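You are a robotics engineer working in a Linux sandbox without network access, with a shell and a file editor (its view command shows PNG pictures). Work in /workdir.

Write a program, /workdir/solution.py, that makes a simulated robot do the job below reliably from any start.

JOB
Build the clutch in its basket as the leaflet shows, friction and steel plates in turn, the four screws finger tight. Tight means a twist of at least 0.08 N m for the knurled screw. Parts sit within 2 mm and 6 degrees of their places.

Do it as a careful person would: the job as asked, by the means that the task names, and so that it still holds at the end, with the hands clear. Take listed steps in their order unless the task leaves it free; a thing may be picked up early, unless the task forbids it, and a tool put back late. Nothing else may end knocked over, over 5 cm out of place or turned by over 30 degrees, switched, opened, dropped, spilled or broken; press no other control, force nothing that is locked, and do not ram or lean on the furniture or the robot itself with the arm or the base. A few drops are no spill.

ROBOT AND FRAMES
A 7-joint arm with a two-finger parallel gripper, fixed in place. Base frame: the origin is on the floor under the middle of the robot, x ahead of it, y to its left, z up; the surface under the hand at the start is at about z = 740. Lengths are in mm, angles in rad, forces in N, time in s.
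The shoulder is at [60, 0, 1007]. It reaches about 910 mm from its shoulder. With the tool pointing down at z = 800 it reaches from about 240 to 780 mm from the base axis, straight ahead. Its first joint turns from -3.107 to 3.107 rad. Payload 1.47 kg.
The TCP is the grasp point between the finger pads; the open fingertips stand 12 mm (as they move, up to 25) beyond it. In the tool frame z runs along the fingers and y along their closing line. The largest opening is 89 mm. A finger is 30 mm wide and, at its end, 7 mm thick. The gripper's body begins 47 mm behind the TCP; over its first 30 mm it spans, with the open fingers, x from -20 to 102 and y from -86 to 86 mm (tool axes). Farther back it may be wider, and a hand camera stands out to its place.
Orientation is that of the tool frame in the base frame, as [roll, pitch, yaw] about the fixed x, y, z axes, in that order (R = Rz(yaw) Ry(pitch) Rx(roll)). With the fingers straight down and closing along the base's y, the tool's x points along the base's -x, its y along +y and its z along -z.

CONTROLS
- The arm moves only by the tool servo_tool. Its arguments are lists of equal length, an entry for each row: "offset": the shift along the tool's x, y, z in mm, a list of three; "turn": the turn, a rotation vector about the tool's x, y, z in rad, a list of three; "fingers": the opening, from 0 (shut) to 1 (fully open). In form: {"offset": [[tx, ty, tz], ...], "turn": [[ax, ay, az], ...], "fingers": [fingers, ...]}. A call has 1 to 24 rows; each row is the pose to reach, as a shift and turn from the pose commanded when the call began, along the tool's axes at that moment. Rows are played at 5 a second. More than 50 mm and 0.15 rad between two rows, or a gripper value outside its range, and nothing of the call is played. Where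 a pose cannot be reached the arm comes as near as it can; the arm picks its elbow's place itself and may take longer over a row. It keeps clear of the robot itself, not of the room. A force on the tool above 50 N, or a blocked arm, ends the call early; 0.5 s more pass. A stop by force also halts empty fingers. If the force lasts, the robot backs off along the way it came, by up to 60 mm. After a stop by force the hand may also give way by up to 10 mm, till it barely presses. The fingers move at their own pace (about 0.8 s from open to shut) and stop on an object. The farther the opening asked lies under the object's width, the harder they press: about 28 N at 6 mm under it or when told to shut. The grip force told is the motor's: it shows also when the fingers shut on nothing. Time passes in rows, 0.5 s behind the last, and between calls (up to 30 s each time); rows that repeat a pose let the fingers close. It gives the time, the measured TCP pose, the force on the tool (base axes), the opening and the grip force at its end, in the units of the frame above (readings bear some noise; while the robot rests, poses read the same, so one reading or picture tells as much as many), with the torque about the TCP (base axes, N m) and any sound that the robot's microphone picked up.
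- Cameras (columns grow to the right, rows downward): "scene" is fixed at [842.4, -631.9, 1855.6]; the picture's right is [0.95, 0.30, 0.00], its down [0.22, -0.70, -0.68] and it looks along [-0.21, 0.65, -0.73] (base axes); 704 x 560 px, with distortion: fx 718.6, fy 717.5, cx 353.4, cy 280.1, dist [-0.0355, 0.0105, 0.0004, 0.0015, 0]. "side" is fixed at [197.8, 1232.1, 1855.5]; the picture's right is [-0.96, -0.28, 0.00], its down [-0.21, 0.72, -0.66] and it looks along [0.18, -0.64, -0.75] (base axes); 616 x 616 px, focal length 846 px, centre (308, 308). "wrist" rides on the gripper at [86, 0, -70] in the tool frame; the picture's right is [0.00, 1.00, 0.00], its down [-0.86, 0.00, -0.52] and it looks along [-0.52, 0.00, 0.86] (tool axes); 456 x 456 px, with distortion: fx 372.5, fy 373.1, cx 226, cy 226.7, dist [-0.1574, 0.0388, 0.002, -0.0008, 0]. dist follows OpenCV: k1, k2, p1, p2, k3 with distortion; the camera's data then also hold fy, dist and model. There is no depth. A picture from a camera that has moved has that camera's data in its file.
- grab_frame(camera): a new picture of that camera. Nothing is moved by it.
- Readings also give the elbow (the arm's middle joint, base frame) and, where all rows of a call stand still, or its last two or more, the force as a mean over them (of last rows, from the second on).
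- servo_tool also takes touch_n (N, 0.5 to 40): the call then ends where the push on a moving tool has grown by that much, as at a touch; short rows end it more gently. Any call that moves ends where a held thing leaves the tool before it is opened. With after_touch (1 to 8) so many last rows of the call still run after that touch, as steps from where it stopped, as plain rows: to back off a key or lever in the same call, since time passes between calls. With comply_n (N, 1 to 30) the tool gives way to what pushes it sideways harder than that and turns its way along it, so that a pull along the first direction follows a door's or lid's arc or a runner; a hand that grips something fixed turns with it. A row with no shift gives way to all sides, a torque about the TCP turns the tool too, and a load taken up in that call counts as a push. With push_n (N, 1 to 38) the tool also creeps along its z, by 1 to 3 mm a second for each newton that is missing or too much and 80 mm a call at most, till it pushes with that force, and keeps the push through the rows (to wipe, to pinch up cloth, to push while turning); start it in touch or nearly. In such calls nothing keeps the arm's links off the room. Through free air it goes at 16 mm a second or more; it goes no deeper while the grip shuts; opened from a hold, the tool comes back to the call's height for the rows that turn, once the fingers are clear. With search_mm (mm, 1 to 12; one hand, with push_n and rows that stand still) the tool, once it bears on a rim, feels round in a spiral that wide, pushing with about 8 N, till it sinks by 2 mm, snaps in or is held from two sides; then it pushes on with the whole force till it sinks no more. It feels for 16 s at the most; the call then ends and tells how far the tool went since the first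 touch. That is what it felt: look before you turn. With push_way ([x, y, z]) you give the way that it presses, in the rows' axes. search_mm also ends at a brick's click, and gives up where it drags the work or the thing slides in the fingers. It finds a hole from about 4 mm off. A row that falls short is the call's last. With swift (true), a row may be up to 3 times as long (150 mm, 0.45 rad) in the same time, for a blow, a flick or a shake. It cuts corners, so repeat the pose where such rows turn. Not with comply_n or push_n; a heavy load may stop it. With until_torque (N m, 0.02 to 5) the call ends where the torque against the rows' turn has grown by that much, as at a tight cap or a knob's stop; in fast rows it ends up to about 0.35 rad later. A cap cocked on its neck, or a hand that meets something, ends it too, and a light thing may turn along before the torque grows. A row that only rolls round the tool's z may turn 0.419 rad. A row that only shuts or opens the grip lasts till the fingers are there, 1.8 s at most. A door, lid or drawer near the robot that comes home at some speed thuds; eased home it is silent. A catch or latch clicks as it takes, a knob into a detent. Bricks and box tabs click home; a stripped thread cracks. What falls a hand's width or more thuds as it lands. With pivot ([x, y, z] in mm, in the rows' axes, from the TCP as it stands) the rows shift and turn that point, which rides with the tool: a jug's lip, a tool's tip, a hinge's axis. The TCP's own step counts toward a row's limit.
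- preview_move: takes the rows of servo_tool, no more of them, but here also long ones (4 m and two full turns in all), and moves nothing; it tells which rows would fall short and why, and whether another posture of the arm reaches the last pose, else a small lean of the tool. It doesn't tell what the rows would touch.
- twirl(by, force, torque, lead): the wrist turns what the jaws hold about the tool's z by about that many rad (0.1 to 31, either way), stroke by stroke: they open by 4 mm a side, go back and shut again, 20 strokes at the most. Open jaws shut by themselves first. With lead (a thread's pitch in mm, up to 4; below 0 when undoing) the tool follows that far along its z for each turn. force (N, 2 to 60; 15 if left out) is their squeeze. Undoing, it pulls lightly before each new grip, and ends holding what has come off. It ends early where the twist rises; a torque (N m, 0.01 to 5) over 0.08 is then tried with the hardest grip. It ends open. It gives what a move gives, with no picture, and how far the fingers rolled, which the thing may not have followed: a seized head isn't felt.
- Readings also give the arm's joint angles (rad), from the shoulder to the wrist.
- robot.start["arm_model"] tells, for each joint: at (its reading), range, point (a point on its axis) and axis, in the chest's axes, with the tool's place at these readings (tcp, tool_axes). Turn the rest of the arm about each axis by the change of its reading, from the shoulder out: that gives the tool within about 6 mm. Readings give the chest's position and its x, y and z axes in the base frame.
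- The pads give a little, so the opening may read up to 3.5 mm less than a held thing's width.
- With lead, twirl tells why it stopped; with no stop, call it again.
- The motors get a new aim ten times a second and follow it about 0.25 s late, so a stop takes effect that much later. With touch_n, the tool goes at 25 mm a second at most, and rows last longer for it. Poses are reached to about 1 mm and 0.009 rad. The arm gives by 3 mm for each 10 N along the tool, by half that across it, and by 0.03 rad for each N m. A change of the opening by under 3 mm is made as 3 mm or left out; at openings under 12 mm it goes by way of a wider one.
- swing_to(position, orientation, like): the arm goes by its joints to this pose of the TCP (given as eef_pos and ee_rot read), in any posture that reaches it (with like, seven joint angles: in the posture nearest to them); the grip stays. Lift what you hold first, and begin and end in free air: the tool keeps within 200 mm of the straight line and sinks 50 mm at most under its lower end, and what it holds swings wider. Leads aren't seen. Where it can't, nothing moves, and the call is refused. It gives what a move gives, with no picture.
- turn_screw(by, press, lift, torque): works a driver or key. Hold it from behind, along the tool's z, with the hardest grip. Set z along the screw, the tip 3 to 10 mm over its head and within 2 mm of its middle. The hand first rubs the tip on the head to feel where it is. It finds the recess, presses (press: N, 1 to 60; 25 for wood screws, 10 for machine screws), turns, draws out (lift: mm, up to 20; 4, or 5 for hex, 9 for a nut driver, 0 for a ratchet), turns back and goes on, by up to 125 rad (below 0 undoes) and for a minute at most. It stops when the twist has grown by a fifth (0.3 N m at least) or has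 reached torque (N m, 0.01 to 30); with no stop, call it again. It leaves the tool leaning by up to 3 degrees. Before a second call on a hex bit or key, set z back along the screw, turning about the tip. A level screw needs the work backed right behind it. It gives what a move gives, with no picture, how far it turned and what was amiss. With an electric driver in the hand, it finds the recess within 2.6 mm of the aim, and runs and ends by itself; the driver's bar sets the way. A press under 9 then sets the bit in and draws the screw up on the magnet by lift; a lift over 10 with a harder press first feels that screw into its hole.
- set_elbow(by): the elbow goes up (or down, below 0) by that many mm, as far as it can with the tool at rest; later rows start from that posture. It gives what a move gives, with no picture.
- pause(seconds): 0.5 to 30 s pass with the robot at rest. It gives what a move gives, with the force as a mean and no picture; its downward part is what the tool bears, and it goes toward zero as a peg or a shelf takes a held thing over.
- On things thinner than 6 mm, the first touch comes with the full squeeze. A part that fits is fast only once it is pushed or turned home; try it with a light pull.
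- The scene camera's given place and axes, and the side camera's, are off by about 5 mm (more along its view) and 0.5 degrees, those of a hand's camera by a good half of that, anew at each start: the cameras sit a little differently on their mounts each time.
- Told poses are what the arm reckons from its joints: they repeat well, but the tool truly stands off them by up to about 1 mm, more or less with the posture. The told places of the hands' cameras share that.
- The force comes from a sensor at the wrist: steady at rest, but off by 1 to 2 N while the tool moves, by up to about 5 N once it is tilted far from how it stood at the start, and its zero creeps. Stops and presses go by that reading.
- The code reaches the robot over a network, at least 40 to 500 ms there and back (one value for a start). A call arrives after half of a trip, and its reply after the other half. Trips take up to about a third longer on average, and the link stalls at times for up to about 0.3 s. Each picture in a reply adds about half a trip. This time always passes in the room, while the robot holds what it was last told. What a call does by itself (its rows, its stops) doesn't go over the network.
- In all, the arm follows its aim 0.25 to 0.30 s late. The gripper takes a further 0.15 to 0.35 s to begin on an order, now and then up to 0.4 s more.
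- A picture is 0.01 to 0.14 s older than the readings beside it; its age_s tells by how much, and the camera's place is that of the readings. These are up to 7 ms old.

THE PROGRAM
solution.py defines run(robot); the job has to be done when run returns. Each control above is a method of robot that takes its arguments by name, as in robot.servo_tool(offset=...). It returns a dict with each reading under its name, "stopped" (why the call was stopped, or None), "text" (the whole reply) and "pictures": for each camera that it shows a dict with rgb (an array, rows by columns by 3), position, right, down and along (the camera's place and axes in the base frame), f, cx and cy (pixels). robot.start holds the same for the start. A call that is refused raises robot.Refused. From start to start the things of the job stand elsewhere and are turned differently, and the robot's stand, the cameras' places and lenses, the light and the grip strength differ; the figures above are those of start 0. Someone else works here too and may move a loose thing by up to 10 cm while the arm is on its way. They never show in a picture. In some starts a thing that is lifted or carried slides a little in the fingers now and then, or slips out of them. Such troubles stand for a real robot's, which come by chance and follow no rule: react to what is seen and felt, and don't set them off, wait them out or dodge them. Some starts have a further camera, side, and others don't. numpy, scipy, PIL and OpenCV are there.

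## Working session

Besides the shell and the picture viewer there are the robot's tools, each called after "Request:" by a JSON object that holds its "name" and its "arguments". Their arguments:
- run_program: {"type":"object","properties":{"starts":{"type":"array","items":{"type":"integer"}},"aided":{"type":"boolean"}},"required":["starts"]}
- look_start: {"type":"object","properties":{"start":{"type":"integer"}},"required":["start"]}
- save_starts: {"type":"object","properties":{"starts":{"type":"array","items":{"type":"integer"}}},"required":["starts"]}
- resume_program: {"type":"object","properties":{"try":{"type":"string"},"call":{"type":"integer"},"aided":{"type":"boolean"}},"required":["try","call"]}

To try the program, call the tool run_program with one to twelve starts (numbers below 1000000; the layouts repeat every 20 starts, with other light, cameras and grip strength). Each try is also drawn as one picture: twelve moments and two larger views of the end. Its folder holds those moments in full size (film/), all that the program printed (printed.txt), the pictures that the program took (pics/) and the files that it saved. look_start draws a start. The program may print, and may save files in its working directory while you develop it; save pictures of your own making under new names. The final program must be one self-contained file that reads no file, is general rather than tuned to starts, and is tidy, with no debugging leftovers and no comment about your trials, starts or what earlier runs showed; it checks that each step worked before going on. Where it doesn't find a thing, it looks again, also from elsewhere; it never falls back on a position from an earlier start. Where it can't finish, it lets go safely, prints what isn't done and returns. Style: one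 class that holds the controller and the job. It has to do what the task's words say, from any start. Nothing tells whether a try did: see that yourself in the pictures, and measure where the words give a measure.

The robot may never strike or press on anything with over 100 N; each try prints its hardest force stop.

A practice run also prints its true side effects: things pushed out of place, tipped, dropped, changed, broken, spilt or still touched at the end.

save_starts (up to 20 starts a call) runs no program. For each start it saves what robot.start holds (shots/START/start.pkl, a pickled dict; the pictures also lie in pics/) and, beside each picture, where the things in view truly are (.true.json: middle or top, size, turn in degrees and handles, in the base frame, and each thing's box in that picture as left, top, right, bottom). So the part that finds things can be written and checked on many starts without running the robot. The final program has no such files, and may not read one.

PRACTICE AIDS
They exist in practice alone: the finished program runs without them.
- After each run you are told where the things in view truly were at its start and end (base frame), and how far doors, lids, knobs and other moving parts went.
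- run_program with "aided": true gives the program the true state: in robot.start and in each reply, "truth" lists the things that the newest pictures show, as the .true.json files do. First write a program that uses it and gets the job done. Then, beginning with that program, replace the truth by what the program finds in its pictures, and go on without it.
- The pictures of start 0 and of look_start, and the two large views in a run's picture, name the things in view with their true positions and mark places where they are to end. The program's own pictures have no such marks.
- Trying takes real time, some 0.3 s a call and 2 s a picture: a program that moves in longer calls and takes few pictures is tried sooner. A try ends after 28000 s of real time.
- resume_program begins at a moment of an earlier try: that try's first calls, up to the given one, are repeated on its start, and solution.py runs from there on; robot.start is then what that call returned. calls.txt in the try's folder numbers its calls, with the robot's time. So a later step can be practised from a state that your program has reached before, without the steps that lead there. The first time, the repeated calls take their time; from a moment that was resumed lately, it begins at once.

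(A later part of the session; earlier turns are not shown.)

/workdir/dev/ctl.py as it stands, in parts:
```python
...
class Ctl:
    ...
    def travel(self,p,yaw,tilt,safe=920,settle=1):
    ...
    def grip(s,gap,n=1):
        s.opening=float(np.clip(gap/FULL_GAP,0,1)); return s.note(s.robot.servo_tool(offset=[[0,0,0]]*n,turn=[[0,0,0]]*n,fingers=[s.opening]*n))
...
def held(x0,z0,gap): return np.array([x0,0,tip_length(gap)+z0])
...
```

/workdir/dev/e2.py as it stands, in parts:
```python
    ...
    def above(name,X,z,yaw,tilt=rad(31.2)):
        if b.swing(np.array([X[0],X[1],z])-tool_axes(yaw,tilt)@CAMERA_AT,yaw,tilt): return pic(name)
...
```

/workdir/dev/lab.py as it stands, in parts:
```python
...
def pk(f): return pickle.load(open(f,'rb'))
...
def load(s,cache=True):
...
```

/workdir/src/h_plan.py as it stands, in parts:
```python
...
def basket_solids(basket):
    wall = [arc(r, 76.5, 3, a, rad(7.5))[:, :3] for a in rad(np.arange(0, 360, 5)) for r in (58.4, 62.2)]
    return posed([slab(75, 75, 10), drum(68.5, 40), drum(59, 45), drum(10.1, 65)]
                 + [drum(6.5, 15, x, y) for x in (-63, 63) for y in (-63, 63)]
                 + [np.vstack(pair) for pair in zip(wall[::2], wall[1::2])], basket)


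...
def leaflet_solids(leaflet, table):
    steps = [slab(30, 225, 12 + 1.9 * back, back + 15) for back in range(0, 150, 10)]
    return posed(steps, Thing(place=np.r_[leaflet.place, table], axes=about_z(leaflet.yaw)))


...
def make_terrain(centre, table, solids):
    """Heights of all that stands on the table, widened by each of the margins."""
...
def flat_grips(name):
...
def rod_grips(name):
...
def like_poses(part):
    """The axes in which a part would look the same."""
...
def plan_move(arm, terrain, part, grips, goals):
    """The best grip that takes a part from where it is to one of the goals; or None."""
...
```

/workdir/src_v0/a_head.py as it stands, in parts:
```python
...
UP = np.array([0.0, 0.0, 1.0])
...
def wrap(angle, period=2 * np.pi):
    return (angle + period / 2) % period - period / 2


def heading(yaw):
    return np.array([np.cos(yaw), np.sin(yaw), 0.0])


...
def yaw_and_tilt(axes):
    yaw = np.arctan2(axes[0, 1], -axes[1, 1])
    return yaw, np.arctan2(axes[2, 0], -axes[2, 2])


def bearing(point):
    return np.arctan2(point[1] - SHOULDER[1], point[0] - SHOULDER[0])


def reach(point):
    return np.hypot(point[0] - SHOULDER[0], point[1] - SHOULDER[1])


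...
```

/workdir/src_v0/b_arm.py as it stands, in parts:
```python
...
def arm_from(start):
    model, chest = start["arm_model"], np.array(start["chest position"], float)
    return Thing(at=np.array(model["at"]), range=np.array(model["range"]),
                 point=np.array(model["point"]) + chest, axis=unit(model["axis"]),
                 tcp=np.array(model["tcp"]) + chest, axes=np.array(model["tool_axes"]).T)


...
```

View /workdir/v/o.png

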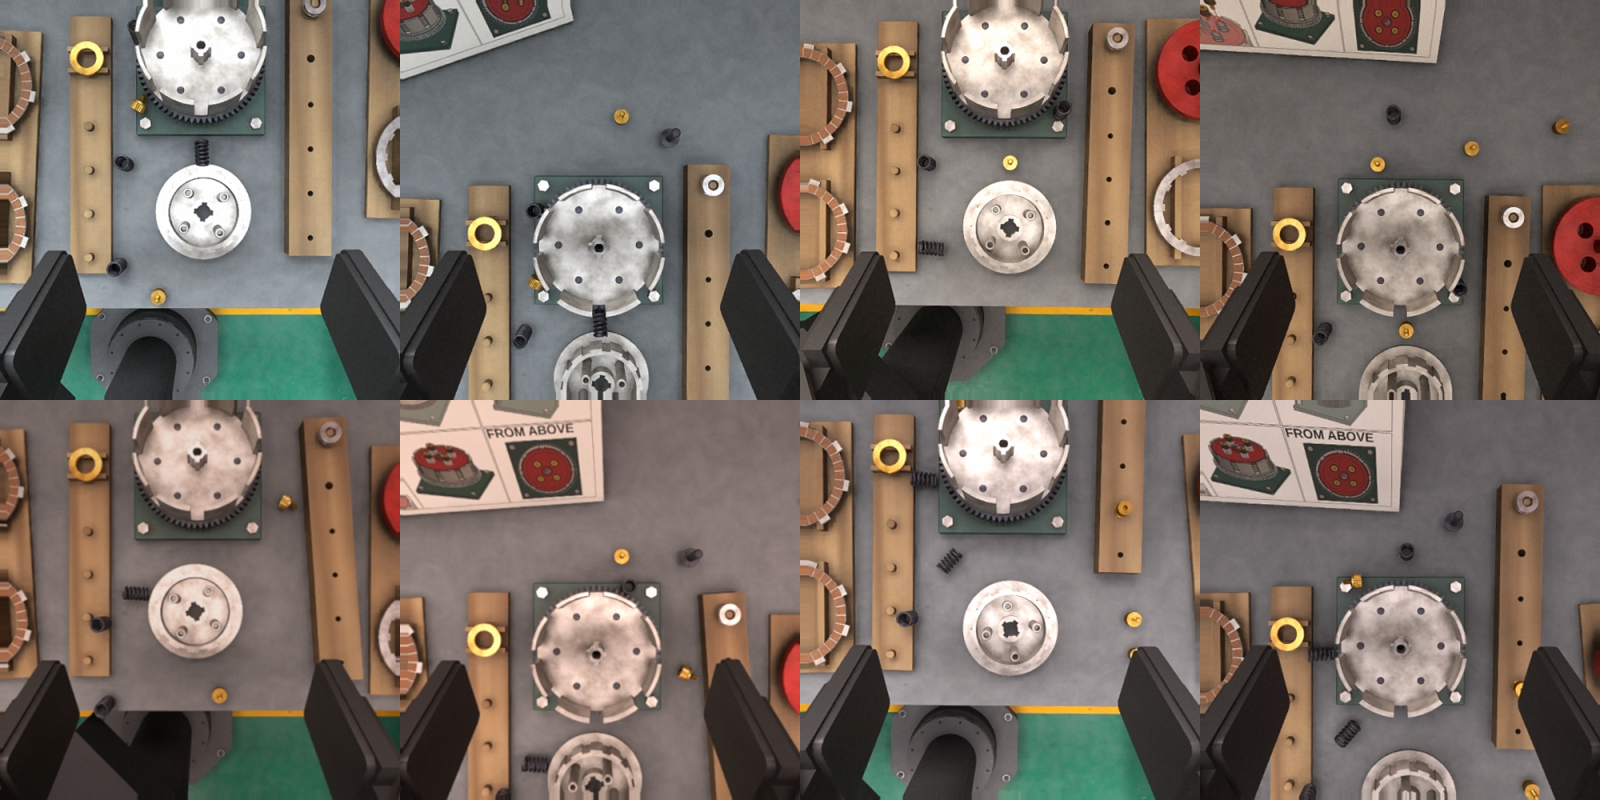

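```bash
cd /workdir; cat > dev/t4.py <<'E'
exec(open('/workdir/dev/lab.py').read())
t=time.time(); G={n:(flat_grips(n) if n in FLAT else rod_grips(n)) for n in list(FLAT)+list(ROD)}; print({n:len(g) for n,g in G.items()},time.time()-t)
SEAT={'washer':(45,14),'hub':(48,8),'friction plate':(52,26),'steel plate':(55,23),'pin':(72,9),'bearing':(68,22),'pressure plate':(57,12),'spring':(74,26),'screw':(95,2)}
def show(p,part):
    if p is None: return 'NONE'
    f=lambda q:(np.degrees(wrap(yaw_and_tilt(q.axes)[0]-bearing(q.place))).round(),np.degrees(yaw_and_tilt(q.axes)[1]).round(),round(float(q.lift),1),round(q.merit,2))
    return 'merit %.2f grip %.2f %s w%.1f pick %s put %s'%(p.merit,p.grip.merit,p.grip.place.round(1),p.grip.width,f(p.pick),f(p.put))
for s in map(int,sys.argv[1:]):
    B,blocks,L,parts=pk(f'/tmp/w{s}.pkl'); D=load(s); arm=arm_from(D.start); table=B.place[2]
    fixed=basket_solids(B)+sum(map(block_solids,blocks),[])+leaflet_solids(L,table); built=[]
    for n in ['washer','hub']+['friction plate','steel plate']*3+['friction plate','pin','bearing','pressure plate']+['spring']*4:
        c=[p for p in parts if p.name==n]
        if not c: print(n,'missing'); continue
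        p=c[0]; parts=[q for q in parts if q is not p]; t=time.time()
        T=make_terrain(B.place,table,fixed+sum(map(part_solids,parts+built),[])); t1=time.time()-t
        X=B.place+SEAT[n][0]*UP
        if n=='spring': X=X+27*heading(D.basket[3]+np.pi/4+np.pi/2*sum(b.name==n for b in built))
        seat=Thing(name=n,place=X,axes=B.axes); goal=Thing(place=X,poses=like_poses(seat),slack=SEAT[n][1],cost=0)
        plan=plan_move(arm,T,p,G[n],[goal]); print(s,n,round(reach(p.place)),p.axes[2,2].round(2),show(plan,p),'t %.2f %.1f'%(t1,time.time()-t)); built.append(seat)
E
timeout 550 python3 dev/t4.py 20 23 | sed 's/np.float64//g'
```

```text
{'washer': 10, 'hub': 5, 'friction plate': 25, 'steel plate': 5, 'bearing': 10, 'pressure plate': 30, 'spring': 3954, 'screw': 4517, 'pin': 1697} 0.35311007499694824
20 washer 638 1.0 merit 1.40 grip 0.00 [ 0.   0.  21.5] w37.8 pick ((-84.0), (-0.0), 0.0, (0.54)) put ((-4.0), (0.0), 4.5, (0.86)) t 0.10 0.1
20 hub 480 1.0 merit 1.95 grip 0.00 [ 0.  0. 48.] w63.6 pick ((-37.0), (-0.0), 0.0, (0.97)) put ((-34.0), (0.0), 0.0, (0.98)) t 0.07 0.1
20 friction plate 538 1.0 merit 0.18 grip 0.00 [ 0.   0.  13.9] w73.2 pick ((51.0), (0.0), 0.0, (0.96)) put ((-16.0), (0.0), 25.6, (-0.78)) t 0.04 0.2
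20 steel plate 644 1.0 merit 0.27 grip 0.00 [ 0.   0.  13.7] w73.2 pick ((-56.0), (-0.0), 0.0, (0.96)) put ((11.0), (0.0), 22.8, (-0.69)) t 0.05 0.1
20 friction plate 472 1.0 merit 0.17 grip 0.00 [ 0.   0.  13.9] w73.2 pick ((70.0), (-0.0), 0.0, (0.95)) put ((-16.0), (0.0), 25.6, (-0.78)) t 0.04 0.2
20 steel plate 736 1.0 merit 0.27 grip -0.60 [-0.6  0.  17.9] w73.2 pick ((-39.0), (36.0), 0.0, (0.97)) put ((11.0), (36.0), 23.0, (-0.1)) t 0.04 0.1
20 friction plate 673 1.0 merit 0.18 grip 0.00 [ 0.   0.  13.9] w73.2 pick ((58.0), (0.0), 0.0, (0.96)) put ((20.0), (0.0), 25.6, (-0.78)) t 0.04 0.2
20 steel plate 856 1.0 NONE t 0.04 0.1
20 friction plate 622 1.0 merit 0.17 grip 0.00 [ 0.   0.  13.9] w73.2 pick ((74.0), (0.0), 0.0, (0.95)) put ((20.0), (0.0), 25.6, (-0.78)) t 0.04 0.2
20 pin 771 -1.0 NONE t 0.04 0.4
20 bearing 733 1.0 merit 0.97 grip -0.40 [-1.7  0.  26.2] w23.8 pick ((-56.0), (24.0), 0.0, (0.96)) put ((11.0), (24.0), 19.3, (0.41)) t 0.03 0.1
20 pressure plate 779 1.0 merit 1.35 grip -0.40 [-1.7  0.  49.2] w23.6 pick ((33.0), (24.0), 0.0, (0.98)) put ((11.0), (24.0), 7.3, (0.77)) t 0.03 0.1
20 spring 664 1.0 merit 1.64 grip -0.12 [-12.    0.  -26.5] w16.6 pick ((63.0), (0.0), 0.0, (0.96)) put ((9.0), (0.0), 3.0, (0.8)) t 0.03 7.4
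20 spring 520 1.0 merit 1.83 grip 0.00 [  0.   0. -28.] w16.6 pick ((3.0), (0.0), 0.0, (1.0)) put ((-36.0), (0.0), 1.5, (0.83)) t 0.03 2.4
20 spring 546 0.11 merit 1.41 grip -0.02 [-15.7   0.  -23.2] w16.6 pick ((16.0), (54.0), 0.0, (0.94)) put ((-76.0), (-30.0), 9.1, (0.49)) t 0.03 4.2
20 spring 402 1.0 merit 1.83 grip 0.00 [  0.   0. -28.] w16.6 pick ((3.0), (0.0), 0.0, (1.0)) put ((-33.0), (0.0), 1.5, (0.83)) t 0.04 2.7
23 washer 638 1.0 merit 1.40 grip 0.00 [ 0.   0.  21.5] w37.8 pick ((-85.0), (-0.0), 0.0, (0.54)) put ((-4.0), (0.0), 4.5, (0.86)) t 0.09 0.1
23 hub 461 1.0 merit 1.96 grip 0.00 [ 0.  0. 48.] w63.6 pick ((25.0), (-0.0), 0.0, (0.98)) put ((-34.0), (0.0), 0.0, (0.98)) t 0.04 0.1
23 friction plate 526 1.0 merit 0.18 grip 0.00 [ 0.   0.  13.9] w73.2 pick ((66.0), (0.0), 0.0, (0.95)) put ((-7.0), (0.0), 25.6, (-0.77)) t 0.07 0.2
23 steel plate 721 1.0 merit 0.28 grip -0.60 [-0.6  0.  17.9] w73.2 pick ((-28.0), (36.0), 0.0, (0.98)) put ((11.0), (36.0), 23.0, (-0.1)) t 0.03 0.1
23 friction plate 473 1.0 merit 0.17 grip 0.00 [ 0.   0.  13.9] w73.2 pick ((76.0), (0.0), 0.0, (0.95)) put ((-16.0), (0.0), 25.6, (-0.78)) t 0.04 0.1
23 steel plate 608 1.0 merit 0.28 grip 0.00 [ 0.   0.  13.7] w73.2 pick ((-43.0), (0.0), 0.0, (0.97)) put ((11.0), (0.0), 22.8, (-0.69)) t 0.03 0.1
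23 friction plate 626 1.0 merit 0.16 grip 0.00 [ 0.   0.  13.9] w73.2 pick ((79.0), (0.0), 0.0, (0.95)) put ((20.0), (0.0), 25.6, (-0.78)) t 0.04 0.1
23 steel plate 821 1.0 merit 0.17 grip -0.60 [-0.6  0.  17.9] w73.2 pick ((-30.0), (36.0), 0.0, (0.87)) put ((11.0), (36.0), 23.0, (-0.1)) t 0.03 0.1
23 friction plate 667 1.0 merit 0.17 grip 0.00 [ 0.   0.  13.9] w73.2 pick ((62.0), (0.0), 0.0, (0.96)) put ((20.0), (0.0), 25.6, (-0.78)) t 0.04 0.1
23 pin 785 1.0 merit 1.87 grip 0.00 [-6.9  0.  28.6] w9.6 pick ((-2.0), (20.0), 0.0, (1.0)) put ((-35.0), (20.0), 3.5, (0.87)) t 0.03 0.3
23 bearing 825 1.0 merit 0.76 grip -0.60 [-4.9  0.  26. ] w23.8 pick ((-2.0), (36.0), 0.0, (0.89)) put ((11.0), (36.0), 17.5, (0.46)) t 0.04 0.1
23 pressure plate 724 1.0 merit 1.34 grip -0.40 [-1.7  0.  49.2] w23.6 pick ((43.0), (24.0), 0.0, (0.97)) put ((11.0), (24.0), 7.3, (0.77)) t 0.03 0.1
23 spring 615 0.34 merit 0.85 grip -0.06 [22.   0.  -5.8] w16.6 pick ((94.0), (-10.0), 0.0, (0.81)) put ((-68.0), (60.0), 22.9, (0.1)) t 0.04 1.1
23 spring 524 0.0 merit 1.34 grip -0.14 [ 20.7   0.  -17.9] w16.6 pick ((144.0), (-10.0), 0.0, (0.87)) put ((-22.0), (80.0), 5.1, (0.61)) t 0.03 2.6
23 spring 455 1.0 merit 1.81 grip 0.00 [  0.   0. -28.] w16.6 pick ((2.0), (0.0), 0.0, (1.0)) put ((58.0), (0.0), 1.5, (0.81)) t 0.08 4.4
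23 spring 742 1.0 merit 1.75 grip -0.02 [  2.9   0.  -27.9] w16.6 pick ((-20.0), (10.0), 0.0, (0.99)) put ((-33.0), (10.0), 3.2, (0.78)) t 0.05 6.7
```

```bash
cd /workdir; cat dev/e3.py dev/e4.py dev/e5.py dev/e6.py; for r in 007 008 009; do echo == $r; tail -n +$(grep -n '^def run' runs/${r}_start0/solution.py | cut -d: -f1) runs/${r}_start0/solution.py | cut -c1-260; done
```

```text
def run(robot):
    b=Ctl(robot); b.verbose=True
    for az,r,z,rel,t in [(35,620,1100,0,31),(70,420,976,-30,31),(10,420,976,30,31),(10,420,920,-120,0),(35,640,920,120,0),(35,640,920,110,0),(35,635,920,110,0),(35,640,920,60,80),(35,640,920,-60,80),(35,500,920,-70,60),(0,850,900,0,42),(35,640,900,0,42),(60,400,920,0,-25)]:
        b.swing(SHOULDER*[1,1,0]+r*heading(rad(az))+z*UP,rad(az+rel),rad(t)); p=b.p.copy()
        b.line(b.p-40*UP); print('   ',b.p-p,b.joints); b.line(p)
    print(b.reply['text'])
def run(robot):
    b=Ctl(robot); b.bias=np.array([0.3,1.15,-0.5]); b.note(b.reply)
    C=np.array([587.0,362.0,0]); post=[C+26.95*heading(k*np.pi/2) for k in range(4)]
    # spring
    b.grip(32); S=[449,346,762.5]; h=held(0,0,17)
    hov(b,S,30,0,h,40); b.pic('s0'); at(b,S,30,0,h,touch_n=4,step=3); b.say('sp0'); b.grip(8,2); b.say('sp'); at(b,S,30,0,h,40); b.pic('s1')
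    P=post[0]+[0,0,830+23]; hov(b,P,0,0,h,6); b.pic('s2'); at(b,P,0,0,h,-32,touch_n=4,step=3); b.say('sp down'); print(b.p+b.axes@h); b.pic('s3'); b.grip(26); b.line(b.p+60*UP); b.pic('s4')
    # screw
    S=[366,210.7,754.5]; h=held(-6,0,6); b.grip(20)
    hov(b,S,90,-25,h,40); b.pic('a0'); at(b,S,90,-25,h,touch_n=4,step=3); b.say('a0'); b.grip(0,2); b.say('a'); at(b,S,90,-25,h,40); b.pic('a1')
    L=[440,215,748]; hov(b,L,90,65,h,15); b.pic('a2'); at(b,L,90,65,h,-2,touch_n=3,step=1.5); b.say('lay'); print(b.p+b.axes@h); b.pic('a3'); b.grip(24); b.pic('a4'); b.line(b.p+30*UP); b.pic('a5')
    h=held(-6,0,17); hov(b,np.array(L)+[0,9,0],90,-15,h,70); b.pic('a6'); hov(b,np.array(L)+[0,9,0],0,0,h,70); b.pic('a7')
def run(robot):
    b=Ctl(robot); b.bias=np.array([0.3,1.15,-0.5]); b.note(b.reply)
    C=np.array([587.0,362.0,0]); post=[C+26.95*heading(k*np.pi/2) for k in range(4)]
    b.grip(30); S=[440.2,226.2,747.7]; h=held(-9,-5.3,16.5)
    hov(b,S,99,-5,h,30); at(b,S,99,-5,h,touch_n=4,step=3); b.say('a0'); b.grip(0,2); b.say('a'); print(b.p+b.axes@h); at(b,S,99,-5,h,40); tru(b,'a1')
    P=post[0]+[0,0,830+15.7]; hov(b,P,95,85,h,6); tru(b,'a2'); at(b,P,95,85,h,-11,touch_n=3,step=1); b.say('down'); print(b.p+b.axes@h-P); tru(b,'a3')
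    b.grip(26); tru(b,'a4'); b.line(b.p+40*UP); tru(b,'a5')
    h=held(0,0,16.5); hov(b,P,0,0,h,30); tru(b,'a6')
def run(robot):
    b=Ctl(robot); b.bias=np.array([0.3,1.15,-0.5]); b.note(b.reply)
    C=np.array([587.0,362.0,0]); post=[C+26.95*heading(k*np.pi/2) for k in range(4)]
    P=post[0]+[0,0,841]; h=held(0,0,16.5); b.grip(25)
    at(b,P,0,0,h,touch_n=3,step=3); b.say('down')
    for i in range(5):
        t=time.time(); c=b.reply['clock']
        b.note(robot.twirl(by=14,force=15,torque=.12,lead=1.0)); b.say('tw'); print(b.reply['clock']-c,time.time()-t,b.joints); tru(b,'t%d'%i)
        if b.reply['stopped']: print(b.reply['text']); break
    print(b.reply.keys())
== 007
def run(robot):
    b=C(robot); X,Y=586.8,361.75
    b.move([400,330,1050],down(np.radians(130)))
    print(robot.preview_move(offset=[[0,0,100],[-600,0,100]],turn=[[0,0,0],[0,0,1]],fingers=[1,1]))
    b.over(X,Y,45); b.grip(2); b.z(836); b.z(824,touch_n=3,step=1); b.say('shaft touch'); b.take(robot.pause(seconds=.5)); b.say(' ');print(b.p[2]-tip(b.o['finger_gap']))
    b.z(870); b.over(X+20,Y-20,45);b.grip(40); b.z(815); b.z(804,touch_n=3,step=1); b.say('floor touch');print(b.p[2]-tip(b.o['finger_gap']))
    b.z(870); b.grip(48)
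    b.over(502.5,458.5,135); b.z(754.5+tip(38)); b.say('w0'); b.grip(32,2); b.say('washer'); b.z(860); b.pic('w1')
    b.over(X,Y,135); b.z(835); b.pic('w2'); b.z(805,touch_n=4,step=3); b.say('w down'); b.z(b.p[2]+1); b.grip(46); b.z(870); b.pic('w3')
    b.grip(74); b.over(473.03,243.67,38.05+45); b.z(767.5+tip(63)); b.say('h0'); b.grip(50,2); b.say('hub'); b.z(900); b.still(); b.say('hub up'); b.pic('h1')
    b.over(X,Y,44.6+45,900); b.z(857); b.pic('h2'); b.z(832,touch_n=5,step=2); b.say('h down')
    b.still(2,push_n=10,search_mm=3); b.say('h search'); b.grip(72); b.z(890); b.pic('h3')
    b.grip(60); b.over(397.3,522.3,-13.2+90); b.z(754.8+tip(73)); b.say('f0'); b.grip(82,2); b.say('fric'); b.pic('f1'); b.z(860); b.say('fric up'); b.pic('f2')
    b.over(X,Y,44.6+45); b.z(845); b.pic('f3'); b.z(828,touch_n=3,step=1); b.say('f down'); b.z(b.p[2]+2); b.pic('f4'); b.grip(68,2); b.say('rel'); b.z(880); b.pic('f5')
    b.grip(60); b.over(693.85,109.0,-46.6+90); b.z(754.8+tip(73)); b.say('s0'); b.grip(82,2); b.say('steel'); b.pic('s1'); b.z(860); b.say('steel up'); b.pic('s2')
    b.over(X,Y,44.6); b.z(845); b.pic('s3'); b.z(828,touch_n=3,step=1); b.say('s down'); b.z(b.p[2]+2); b.pic('s4'); b.grip(68,2); b.say('rel'); b.z(880); b.pic('s5')
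== 008
def run(robot):
    b=C(robot); X,Y=586.8,361.75
    b.grip(66); b.over(397.3,522.3,-13.2+135); b.pic('f0'); b.z(754.3+tip(73)); b.say('f0'); b.grip(78,2); b.say('fric'); b.pic('f1'); b.z(860); b.say('fric up'); b.pic('f2')
    b.over(X,Y,44.6+45); b.z(845); b.pic('f3'); b.z(828,touch_n=3,step=1); b.say('f down'); b.z(b.p[2]+2); b.pic('f4'); b.grip(68,2); b.say('rel'); b.z(880); b.pic('f5')
    b.grip(64); b.over(693.85,109.0,-46.6); b.z(754.3+tip(73)); b.say('s0'); b.grip(78,2); b.say('steel'); b.pic('s1'); b.z(860); b.say('steel up'); b.pic('s2')
    b.over(X,Y,44.6); b.z(845); b.pic('s3'); b.z(828,touch_n=3,step=1); b.say('s down'); b.z(b.p[2]+2); b.pic('s4'); b.grip(68,2); b.say('rel'); b.z(880); b.pic('s5')
== 009
def run(robot):
    b=C(robot); X,Y=586.8,361.75
    b.grip(66); b.over(693.85,109.0,-46.6); b.z(752.5+tip(75)); b.say('s0')
    for g in (71,74,77,80,84,88): b.grip(g,2); b.say('steel %d'%g)
    b.pic('s1'); b.z(860); b.say('steel up'); b.pic('s2')
    b.over(X,Y,44.6); b.z(845); b.pic('s3'); b.z(828,touch_n=3,step=1); b.say('s down'); b.z(b.p[2]+2); b.pic('s4'); b.grip(b.o['finger_gap']-4,2); b.say('rel'); b.z(880); b.pic('s5')
    b.grip(70); b.over(283.3,417.2,-21+135+22.5); b.pic('f0'); b.z(753+tip(77)); b.say('f0')
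    for g in (75,78,81,84,88): b.grip(g,2); b.say('fric %d'%g)
    b.pic('f1'); b.z(860); b.say('fric up'); b.pic('f2')
    b.over(X,Y,44.6+22.5); b.z(845); b.pic('f3'); b.z(828,touch_n=3,step=1); b.say('f down'); b.z(b.p[2]+2); b.pic('f4'); b.grip(b.o['finger_gap']-4,2); b.say('rel'); b.z(880); b.pic('f5')
```

```bash
cd /workdir; for r in 008 009 010 011; do echo == $r; [ $r = 010 -o $r = 011 ] && tail -n +$(grep -n '^def run' runs/${r}_start0/solution.py | cut -d: -f1) runs/${r}_start0/solution.py | cut -c1-330; cut -c1-150 runs/${r}_start0/printed.txt | head -44; done; tail -5 runs/015_start0/printed.txt | cut -c1-400;  cat runs/015_start0/printed.txt | cut -c1-250 | head -50
```

```text
== 008
f0 p [396.7 523.6 771.4] F [0.0, 0.0, 0.3] T [0.0, 0.0, 0.01] gap 65.5 0.1  []
fric p [396.3 523.4 771.7] F [-0.1, -0.1, -0.1] T [0.01, -0.01, 0.0] gap 77.2 0.1  ['mean force: [0.06, -0.17, -0.01]']
fric up p [396.6 520.8 858.5] F [0.1, 0.2, -0.8] T [-0.04, 0.02, -0.01] gap 77.2 0.1  []
f down p [586.5 362.2 828.2] F [-0.1, 0.1, 0.1] T [0.0, -0.02, 0.0] gap 77.2 0.2  []
rel p [587.1 361.4 831.3] F [0.0, 0.4, 2.3] T [0.04, 0.0, -0.01] gap 67.2 0.4  ['mean force: [-0.32, 0.19, 1.22]']
s0 p [694.3 109.  772.6] F [-0.4, -0.2, 0.2] T [0.03, -0.04, -0.01] gap 64.0 0.1  []
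steel p [694.4 109.2 773.6] F [0.1, 0.1, 2.3] T [0.03, 0.0, -0.01] gap 78.5 0.1  ['mean force: [-0.28, -0.09, 1.48]']
steel up p [693.3 108.  857.4] F [-0.3, -0.3, -0.5] T [0.04, -0.02, -0.02] gap 78.0 0.1  []
s down p [586.7 362.  828.5] F [-0.1, -0.4, 0.3] T [0.06, 0.0, -0.01] gap 78.0 0.1  []
rel p [586.8 362.2 830.9] F [0.2, 0.5, 1.7] T [0.11, 0.02, -0.02] gap 68.4 1.1  ['mean force: [-0.13, 0.13, 0.98]']
== 009
s0 p [694.2 108.6 770.3] F [-0.2, -0.2, 0.1] T [0.03, -0.02, -0.01] gap 67.2 0.1  []
steel 71 p [694.2 108.6 770.2] F [-0.2, -0.1, 0.3] T [0.02, -0.03, -0.01] gap 71.2 0.1  ['mean force: [-0.25, -0.1, 0.23]']
steel 74 p [694.5 107.8 770.3] F [-0.4, 0.0, 0.0] T [0.0, -0.06, -0.01] gap 73.6 0.1  ['mean force: [-0.29, -0.09, 0.01]']
steel 77 p [694.4 107.8 769.9] F [-0.1, 0.0, -0.4] T [0.02, -0.01, -0.01] gap 77.2 0.0  ['mean force: [-0.17, -0.07, -0.19]']
steel 80 p [694.4 108.2 769.7] F [-0.1, 0.0, -0.3] T [0.01, -0.01, -0.01] gap 79.6 0.0  ['mean force: [-0.11, 0.02, -0.28]']
steel 84 p [694.4 108.2 769.5] F [-0.2, -0.1, -0.2] T [0.02, -0.03, -0.01] gap 84.0 0.1  ['mean force: [-0.09, -0.02, -0.28]']
steel 88 p [694.4 108.2 769.4] F [-0.2, -0.1, -0.3] T [0.03, -0.01, -0.01] gap 88.8 0.1  ['mean force: [-0.1, -0.02, -0.28]']
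steel up p [692.9 108.6 860.2] F [-0.3, -0.1, -0.3] T [0.03, -0.03, 0.01] gap 88.8 0.0  []
s down p [585.6 361.6 826.6] F [0.1, -0.1, 0.0] T [0.02, 0.02, 0.0] gap 88.8 0.1  []
rel p [586.7 361.6 828.8] F [-0.1, -0.3, 0.2] T [0.06, 0.01, 0.0] gap 84.8 0.0  ['mean force: [-0.04, -0.2, 0.19]']
f0 p [283.7 417.4 770. ] F [0.0, -0.1, 0.0] T [0.02, 0.0, 0.01] gap 70.0 0.1  []
fric 75 p [283.2 416.8 769.5] F [-0.1, -0.3, -0.1] T [0.04, -0.01, 0.0] gap 74.4 0.1  ['mean force: [-0.22, -0.29, 0.0]']
fric 78 p [283.2 416.8 769.4] F [-0.3, -0.3, -0.2] T [0.04, -0.04, 0.01] gap 78.0 0.1  ['mean force: [-0.2, -0.28, -0.07]']
fric 81 p [283.2 416.8 769.3] F [-0.1, -0.2, -0.1] T [0.03, 0.0, 0.0] gap 80.4 0.1  ['mean force: [-0.22, -0.3, -0.08]']
fric 84 p [283.2 416.8 769.2] F [-0.3, -0.3, -0.2] T [0.03, -0.03, 0.0] gap 84.8 0.1  ['mean force: [-0.23, -0.31, -0.05]']
fric 88 p [283.2 416.8 769.1] F [-0.3, -0.3, 0.0] T [0.05, -0.03, 0.0] gap 89.2 0.1  ['mean force: [-0.24, -0.28, -0.05]']
fric up p [283.3 416.6 860.7] F [0.1, -0.3, -0.1] T [0.03, -0.01, 0.0] gap 89.2 0.1  []
f down p [587.  361.8 827.9] F [-0.2, -0.3, -0.1] T [0.05, -0.03, 0.0] gap 89.2 0.1  []
rel p [586.8 362.  830.1] F [-0.2, -0.3, 0.0] T [0.05, -0.02, 0.01] gap 85.6 0.1  ['mean force: [-0.27, -0.29, 0.13]']
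== 010
def run(robot):
    b=C(robot); X,Y=586.8,361.75
    def plate(n,x,y,a,yaw,t,steel,put):
        h,w=corner_hold(t,4,79); rr=np.sqrt(46.2**2-w*w); g0=2*(rr-7); h,w=corner_hold(t,4,g0+4); print(n,h,w,g0)
        R=ori(yaw,t); b.grip(g0-9); hov(b,[x,y,756.3],R,h,840); b.pic(n+'0'); at(b,[x,y,756.3],R,h,12); at(b,[x,y,756.3],R,h,2.0,touch_n=3,step=4); b.say('dn')
        b.grip(g0-3); at(b,[x,y,756.3],R,h,0,g=(g0+5)/88.8,hold=2); b.say('grip'); b.pic(n+'1'); at(b,[x,y,756.3],R,h,40); b.say('up'); 
        R=ori(put,t); b.move(b.p*[.9,.9,1]+[0,0,40]); hov(b,[X,Y,0],R,h,880); at(b,[X,Y,830],R,h); b.pic(n+'2'); at(b,[X,Y,812],R,h,touch_n=3,step=1); b.say('touch'); print((b.p+R@h)); b.move(b.p+[0,0,2.5],R); b.pic(n+'3')
        b.grip(g0-3,2); b.say('rel'); b.move(b.p+[0,0,50],R); b.pic(n+'4')
    plate('a',908,110.8,-32,-32+15+30,42,1,44.6-15)
    plate('b',183.5,524.6,-25,-25+135+22.5,0,0,44.6+22.5)
    plate('c',795,2.8,-39,-39+15+60,15,1,44.6+15)
    plate('d',298.3,630.8,-17,-17+135+22.5,0,0,44.6+22.5)
    R=ori(28,18); h=np.array([-3,0,17.]); b.grip(30); hov(b,[726,386.8,776],R,h,850); b.pic('p0'); at(b,[726,386.8,776],R,h); b.pic('p1'); b.grip(4,2); b.say('pin'); at(b,[726,386.8,776],R,h,70); b.pic('p2')
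    hov(b,[X,Y,0],R,h,900); at(b,[X,Y,850],R,h); b.pic('p3'); at(b,[X,Y,820],R,h,touch_n=4,step=2); b.say('pin down'); print(b.p+R@h); b.grip(20); b.move(b.p+[0,0,40],R); b.pic('p4')
    R=ori(25,15); h,w=corner_hold(15,3.5,24); h[0]=-4; print(h); b.grip(36); hov(b,[719.2,318.2,768.8],R,h,850); at(b,[719.2,318.2,768.8],R,h,8); at(b,[719.2,318.2,768.8],R,h,0,touch_n=3,step=2); b.say('b0'); b.move(b.p+[0,0,.5],R); b.grip(18,2); b.say('bear'); b.move(b.p+[0,0,60],R); b.pic('q1')
    R=ori(44.6,15); hov(b,[X,Y,0],R,h,900); at(b,[X,Y,850],R,h); b.pic('q2'); at(b,[X,Y,808],R,h,touch_n=4,step=2); b.say('bear down'); print(b.p+R@h); b.move(b.p+[0,0,1],R); b.grip(28); b.move(b.p+[0,0,50],R); b.pic('q3')
a [-10.93   0.    11.07] 5.473583263924791 77.74922095043385
dn p [909.  110.4 779.4] F [0.0, 0.3, 0.6] T [0.06, 0.03, 0.03] gap 68.4 0.4 stopped in row 3: the force on the tool changed by as much a []
grip p [909.  111.  772.8] F [0.2, -0.2, 1.4] T [0.02, -0.01, 0.02] gap 82.3 0.0  ['mean force: [0.1, -0.17, 1.17]']
SHORT [909. 111. 812.] [907.3  110.75 806.4 ] [0.241, 1.318, -0.269, 0.74, 0.595, 0.412, -0.421]
up p [907.3 110.8 806.4] F [0.1, 0.0, -2.2] T [0.01, -0.04, 0.0] gap 82.0 0.0  []
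SHORT [817. 100. 846.] [817.1  100.05 850.  ] [0.243, 0.812, -0.082, 1.515, 0.73, 0.099, -0.716]
touch p [587.9 362.  832.2] F [0.0, 0.0, 0.7] T [-0.03, 0.02, 0.01] gap 82.3 0.0 stopped in row 20: the force on the tool changed by as much  []
[587.28 361.7  816.66]
rel p [587.5 362.  834.8] F [0.0, -0.1, -0.3] T [0.03, 0.01, 0.02] gap 75.1 0.1  ['mean force: [-0.14, -0.2, 0.06]']
b [ 0.    0.   12.21] 15.0 73.394278988959
dn p [182.9 524.8 769.9] F [-0.1, 0.0, 0.8] T [0.02, -0.01, 0.0] gap 64.0 0.0  []
grip p [183.9 524.2 768.7] F [-0.3, -0.3, 0.1] T [0.05, -0.03, 0.0] gap 77.5 0.1  ['mean force: [-0.27, -0.26, 0.25]']
up p [182.7 524.6 807.8] F [-0.7, -0.1, 0.0] T [0.01, -0.06, 0.01] gap 77.5 0.0  []
touch p [587.2 361.6 827.8] F [-0.4, -0.1, 1.3] T [0.04, 0.0, 0.01] gap 77.5 0.1 stopped in row 17: the force on the tool changed by as much  []
[587.2  361.65 815.59]
rel p [587.5 361.  830.2] F [-0.2, 0.1, 2.1] T [0.04, 0.0, -0.04] gap 70.8 0.1  ['mean force: [-0.25, 0.2, 1.55]']
c [-5.75  0.   12.73] 9.57519653688922 76.39370799519057
dn p [796.9   4.2 772.8] F [-0.5, 0.2, 1.4] T [-0.03, -0.04, 0.0] gap 67.6 0.0  []
grip p [797.1   4.  770.7] F [-0.1, -0.1, -0.1] T [0.01, 0.01, 0.0] gap 82.0 0.0  ['mean force: [-0.18, -0.03, -0.33]']
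up p [795.8   3.4 808.6] F [-0.2, -0.2, -0.5] T [0.03, -0.01, 0.01] gap 82.0 0.0  []
touch p [588.3 364.3 829.2] F [0.2, -0.2, 1.6] T [0.01, 0.06, 0.01] gap 81.6 0.0 stopped in row 20: the force on the tool changed by as much  []
[587.16 362.4  815.41]
rel p [587.7 364.5 832.5] F [-0.9, -0.2, 3.7] T [-0.01, 0.03, -0.01] gap 74.0 1.6  ['mean force: [-0.75, -0.15, 2.95]']
SHORT [588. 365. 882.] [587.6  364.05 879.4 ] [0.84, 0.522, -0.316, 1.686, 0.394, 0.757, -0.712]
d [ 0.    0.   12.21] 15.0 73.394278988959
dn p [297.7 630.  769.8] F [0.0, 0.3, 2.0] T [-0.01, 0.01, 0.0] gap 64.3 0.1  []
grip p [298.5 631.  768.5] F [-0.2, -0.1, 0.1] T [0.02, -0.01, 0.0] gap 78.8 0.2  ['mean force: [-0.19, -0.13, 0.2]']
up p [298.3 629.2 807.2] F [-0.1, -0.2, 0.2] T [0.05, -0.01, 0.0] gap 78.8 0.1  []
SHORT [587. 362. 842.] [587.6  361.85 845.5 ] [0.833, 0.724, -0.325, 1.395, 0.246, 1.065, -0.705]
touch p [585.9 361.5 827.8] F [-0.5, -0.3, 1.0] T [0.02, -0.01, 0.0] gap 79.2 0.3 stopped in row 18: the force on the tool changed by as much  []
[585.9  361.55 815.59]
rel p [586.7 360.8 830.3] F [0.0, 0.0, 0.9] T [0.02, -0.01, -0.02] gap 71.2 0.6  ['mean force: [-0.13, -0.05, 0.67]']
pin p [723.7 385.8 793.1] F [0.1, -0.3, 0.4] T [0.02, 0.05, 0.02] gap 9.6 23.2  ['mean force: [0.02, -0.11, 0.45]']
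pin down p [584.2 360.8 841.9] F [-0.5, -0.2, 1.1] T [0.01, 0.03, 0.01] gap 9.6 23.5 stopped in row 16: the force on the tool changed by as much  []
[586.32 361.98 824.8 ]
[-4.    0.   22.66]
b0 p [717.7 317.  792.8] F [0.0, 0.0, 0.6] T [-0.01, 0.06, 0.0] gap 35.5 0.1  []
bear p [717.7 317.  792.7] F [0.0, 0.1, 0.6] T [-0.03, 0.04, -0.01] gap 24.0 21.6  ['mean force: [-0.03, 0.0, 0.51]']
bear down p [585.4 361.  850.3] F [-0.6, -0.3, 1.5] T [0.02, 0.04, 0.01] gap 24.0 21.2 stopped in row 15: the force on the tool changed by as much  []
[586.82 362.45 827.38]
== 011
def run(robot):
    b=C(robot); X,Y=586.8,361.75; b.g=.3
    def views(name,t,dist,ye,z=900):
        for y,e in ye:
            d=np.array([np.cos(np.radians(y)),np.sin(np.radians(y)),0])
            al=-d*np.cos(np.radians(e))+[0,0,-np.sin(np.radians(e))]
            p,R=look_pose(t,al,dist,np.cross([0,0,-1],d))
            b.move([b.p[0],b.p[1],max(z,b.p[2])]); b.move([p[0],p[1],z],R); o=b.move(p,R); b.pic('%s_%d_%d'%(name,y,e))
    b.move(b.p+[0,0,20],g=1)
    views('asm',[X,Y,820],170,[(45,70)],920)
    R=ori(48.35,24); h,w=corner_hold(24,4,22); h=np.array([-6,0,19.]); print((R@([[-13,0,24.0]]-h).T).T); P=[806.7,216.8,772.5]
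    b.grip(36); hov(b,P,R,h,850); at(b,P,R,h,15);b.pic('pp0'); at(b,P,R,h,0,touch_n=3,step=2); b.say('pp0'); b.grip(12,2); b.say('pp'); at(b,P,R,h,60); b.still(); b.say('up'); b.pic('pp1')
    b.move(b.p+[-60,0,60]); R=ori(44.6,24); hov(b,[X,Y,0],R,h,900); at(b,[X,Y,865],R,h); b.pic('pp2'); at(b,[X,Y,820],R,h,touch_n=5,step=2); b.say('pp down'); print(b.p+R@h); b.grip(30); b.move(b.p+[0,0,50],R,g=1)
    views('top',[X,Y,820],170,[(45,85),(-45,55)],920)
    views('scr',[366,211,751],140,[(-60,80),(-60,50),(120,55),(-100,30)])
    views('scr2',[542,82,751],140,[(10,80),(-80,50),(100,40)])
    views('spr',[449,346,755],150,[(-45,85),(-45,45),(130,55)])
    views('spl',[524,297,749],150,[(-45,75),(-140,55),(130,65)])
    views('blk',[620,215,767],260,[(-45,85),(-45,50),(130,55)],960)
    views('str',[420,370,750],260,[(-45,85),(135,50)],960)
    views('bas',[X,Y,760],200,[(170,35),(-100,35)],960)
[[-2.9  -3.26 -7.41]]
SHORT [805. 215. 850.] [806.2  216.85 852.6 ] [0.321, 1.018, -0.187, 0.955, 0.52, 0.874, -0.876]
pp0 p [805.6 215.2 794.3] F [0.0, -0.3, 3.0] T [0.0, 0.05, 0.01] gap 36.0 0.2  []
pp p [806.3 214.8 795. ] F [-1.1, -0.2, 4.0] T [-0.09, 0.08, 0.04] gap 24.0 27.7  ['mean force: [-0.73, -0.23, 4.01]']
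SHORT [805. 215. 852.] [804.4  214.95 849.  ] [0.311, 1.021, -0.171, 0.953, 0.497, 0.883, -0.866]
up p [804.5 215.2 849.3] F [0.1, 0.1, -1.2] T [-0.03, 0.05, 0.01] gap 24.0 28.2  ['mean force: [0.12, 0.09, -1.11]']
pp down p [585.1 361.  848.4] F [-1.1, -0.8, 0.7] T [-0.03, 0.04, 0.01] gap 24.0 28.2 stopped in row 22: the force on the tool changed by as much  []
[586.7  362.53 828.6 ]
SHORT [364. 199. 801.] [363.8  201.45 896.7 ] [1.869, -2.023, -1.234, 2.691, -1.501, 1.632, -3.06]
SHORT [364. 201. 900.] [363.4  202.45 896.9 ] [1.873, -2.021, -1.234, 2.691, -1.503, 1.63, -3.056]
SHORT [512.  77. 900.] [363.5  202.45 898.1 ] [1.883, -2.011, -1.227, 2.686, -1.496, 1.634, -3.061]
SHORT [512.  77. 793.] [363.2  202.85 897.9 ] [1.894, -2.009, -1.222, 2.684, -1.497, 1.642, -3.056]
SHORT [541.  88. 900.] [364.5  203.35 898.9 ] [1.911, -2.011, -1.208, 2.674, -1.496, 1.658, -3.06]
SHORT [541.  88. 802.] [365.4  202.75 898.  ] [1.92, -2.019, -1.206, 2.665, -1.496, 1.674, -3.06]
SHORT [507. 314. 803.] [512.2  319.85 823.2 ] [2.777, -1.463, -1.484, 1.868, -1.688, 1.758, 2.281]
SHORT [512. 320. 900.] [508.7  318.85 879.1 ] [2.875, -1.368, -1.417, 1.716, -1.548, 1.918, 2.201]
SHORT [527. 300. 900.] [525.2  300.55 898.  ] [3.06, -0.417, -2.391, 1.829, -0.354, 0.997, 3.065]
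SHORT [527. 300. 808.] [525.6  298.35 888.7 ] [3.044, -0.428, -2.388, 1.852, -0.353, 0.963, 3.065]
SHORT [526. 298. 900.] [525.7  297.15 889.5 ] [3.035, -0.424, -2.386, 1.855, -0.342, 0.958, 3.072]
SHORT [533. 286. 900.] [525.   295.75 890.5 ] [3.061, -0.407, -2.419, 1.862, -0.316, 0.953, 3.063]
SHORT [533. 286. 806.] [525.6  294.15 890.2 ] [3.047, -0.403, -2.416, 1.869, -0.302, 0.942, 3.06]
SHORT [526. 294. 960.] [525.5  292.85 891.  ] [3.046, -0.4, -2.416, 1.871, -0.298, 0.944, 3.068]
SHORT [403. 387. 960.] [410.   382.75 960.6 ] [3.065, -0.88, -1.567, 1.742, -1.204, 1.796, 2.302]
SHORT [403. 387. 908.] [409.6  382.95 952.6 ] [3.061, -0.911, -1.557, 1.756, -1.23, 1.799, 2.339]
SHORT [410. 383. 960.] [410.4  381.75 954.5 ] [3.06, -0.904, -1.557, 1.756, -1.227, 1.801, 2.353]
SHORT [577. 306. 960.] [569.5  315.25 959.6 ] [2.567, -1.562, -1.199, 1.798, -1.506, 1.522, -3.061]
SHORT [577. 306. 845.] [569.5  315.25 958.6 ] [2.595, -1.637, -1.143, 1.799, -1.571, 1.593, -3.058]
[ 0.26 -0.13 -4.49]
    a3 [('c', [614.0, 360.0, 814.0], 24.0, 0), ('k', [614.0, 361.0, 835.0], 109.0, 0)]
    a4 [('c', [614.0, 360.0, 814.0], 24.0, 0), ('k', [614.0, 361.0, 835.0], 109.0, 0)]
    a5 [('c', [614.0, 360.0, 814.0], 24.0, 0), ('k', [614.0, 361.0, 835.0], 109.0, 0)]
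    a6 [('c', [614.0, 362.0, 814.0], 28.0, 0), ('k', [614.0, 361.0, 835.0], 110.0, 0)]
a0 p [438.1 237.6 766.8] yt [98.8 -4.9] F [0.0, 0.0, 0.3] T [0.0, 0.01, 0.0] gap 30.0 0.1  []
a p [438.2 237.8 767. ] yt [98.8 -4.9] F [0.1, 0.1, 0.7] T [-0.01, 0.0, -0.01] gap 16.1 28.0  []
[439.87 227.23 748.19]
    a1 [('c', [360.0, 268.0, 755.0], 86.0, 0), ('k', [441.0, 219.0, 788.0], -162.0, 92)]
    a2 [('c', [614.0, 360.0, 814.0], 23.0, 0), ('k', [612.0, 362.0, 846.0], 109.0, 3)]
down p [615.9 343.2 851.9] yt [95.2 85. ] F [1.8, 0.2, -0.1] T [0.16, 0.05, 0.19] gap 16.1 28.1 stopped in row 15: the force on the tool changed by as much as was asked; the commanded pose now lies on the row's line, as far along as the tool got []
[ 0.26 -0.13 -4.49]
    a3 [('c', [614.0, 360.0, 814.0], 24.0, 0), ('k', [614.0, 361.0, 835.0], 109.0, 0)]
    a4 [('c', [614.0, 360.0, 814.0], 24.0, 0), ('k', [614.0, 361.0, 835.0], 109.0, 0)]
    a5 [('c', [614.0, 360.0, 814.0], 24.0, 0), ('k', [614.0, 361.0, 835.0], 109.0, 0)]
    a6 [('c', [614.0, 362.0, 814.0], 28.0, 0), ('k', [614.0, 361.0, 835.0], 110.0, 0)]
```

```bash
cd /workdir; ls runs/020_start20/pics | head -8; cat runs/020_start20/pics/002_wrist.json | head -c 900; echo; head -8 runs/020_start20/calls.txt | cut -c1-200; df -h /workdir | tail -1; du -sh runs; python3 - <<'E'
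import pickle
D=pickle.load(open('/workdir/runs/020_start20/all.pkl','rb'))
print(D['start'].keys()); P=D['pics']['over']; print({k:v for k,v in P.items() if k!='rgb'})
print(D['T'][0])
E
```

```text
000_scene.json
000_scene.png
000_side.json
000_side.png
000_wrist.json
000_wrist.png
002_wrist.json
002_wrist.png
{"position": [582.6, 324.7, 1290.2], "right": [0.531, -0.8474, 0.0018], "down": [-0.8474, -0.531, 0.001], "along": [0.0001, -0.0021, -1.0], "f": 372.5, "cx": 226.0, "cy": 226.7, "fy": 373.1, "dist": [-0.1574, 0.0388, 0.002, -0.0008, 0], "model": "radial", "age_s": 0.023}
1 3.0 s swing_to
2 3.4 s grab_frame
3 5.7 s swing_to
4 6.0 s grab_frame
5 9.2 s swing_to
6 9.6 s grab_frame
7 12.8 s swing_to
8 13.1 s grab_frame
/dev/vda        252G  2.1G   80G   3% /
521M	runs
dict_keys(['stopped', 'text', 'clock', 'eef_pos', 'ee_rot', 'wrist_force', 'ft_torque', 'finger_gap', 'grasp_force', 'joint angles', 'elbow', 'chest position', 'chest axes', 'truth', 'arm_model'])
{'position': array([ 582.6,  324.7, 1290.2]), 'right': array([ 0.531 , -0.8474,  0.0018]), 'down': array([-0.8474, -0.531 ,  0.001 ]), 'along': array([ 1.0e-04, -2.1e-03, -1.0e+00]), 'f': 372.5, 'cx': 226.0, 'cy': 226.7, 'fy': 373.1, 'dist': array([-0.1574,  0.0388,  0.002 , -0.0008,  0.    ]), 'model': 'radial', 'age_s': 0.023, 'gap': 88.8, 'told': array([ 549.9,  304.5, 1185.8])}
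{'name': 'thrust washer', 'centre': [503.0, 457.0, 758.0], 'size': [38.0, 38.0, 3.0], 'yaw': -45.0, 'tilt': 0, 'foot_top_z': [757.0, 760.0]}
```

```bash
cd /workdir; python3 - <<'E'
def sub(f,a,b,n=1):
    s=open(f).read(); assert a in s,(f,a); open(f,'w').write(s.replace(a,b,n))
f='/workdir/src/i_job.py'
sub(f,'''        self.travel(self.above(put.place + put.lift * UP, put.axes, 12), put.axes)
        for attempt in range(3):
            view = self.look()
            if not self.check_hold(view, grip):
                self.held = None
                self.grip(grip.free)
                return False
''','''        arrived = self.travel(self.above(put.place + put.lift * UP, put.axes, 12), put.axes)
        for attempt in range(3):
            view = self.look()
            if not self.check_hold(view, grip):
                self.held = None
                self.grip(grip.free)
                return False
            if not arrived:
                raise RuntimeError(f"no way was found to carry the {self.held.name}")
''')
E
python3 dev/mk.py touch=1 stop=4
```

```text
1704 lines
```

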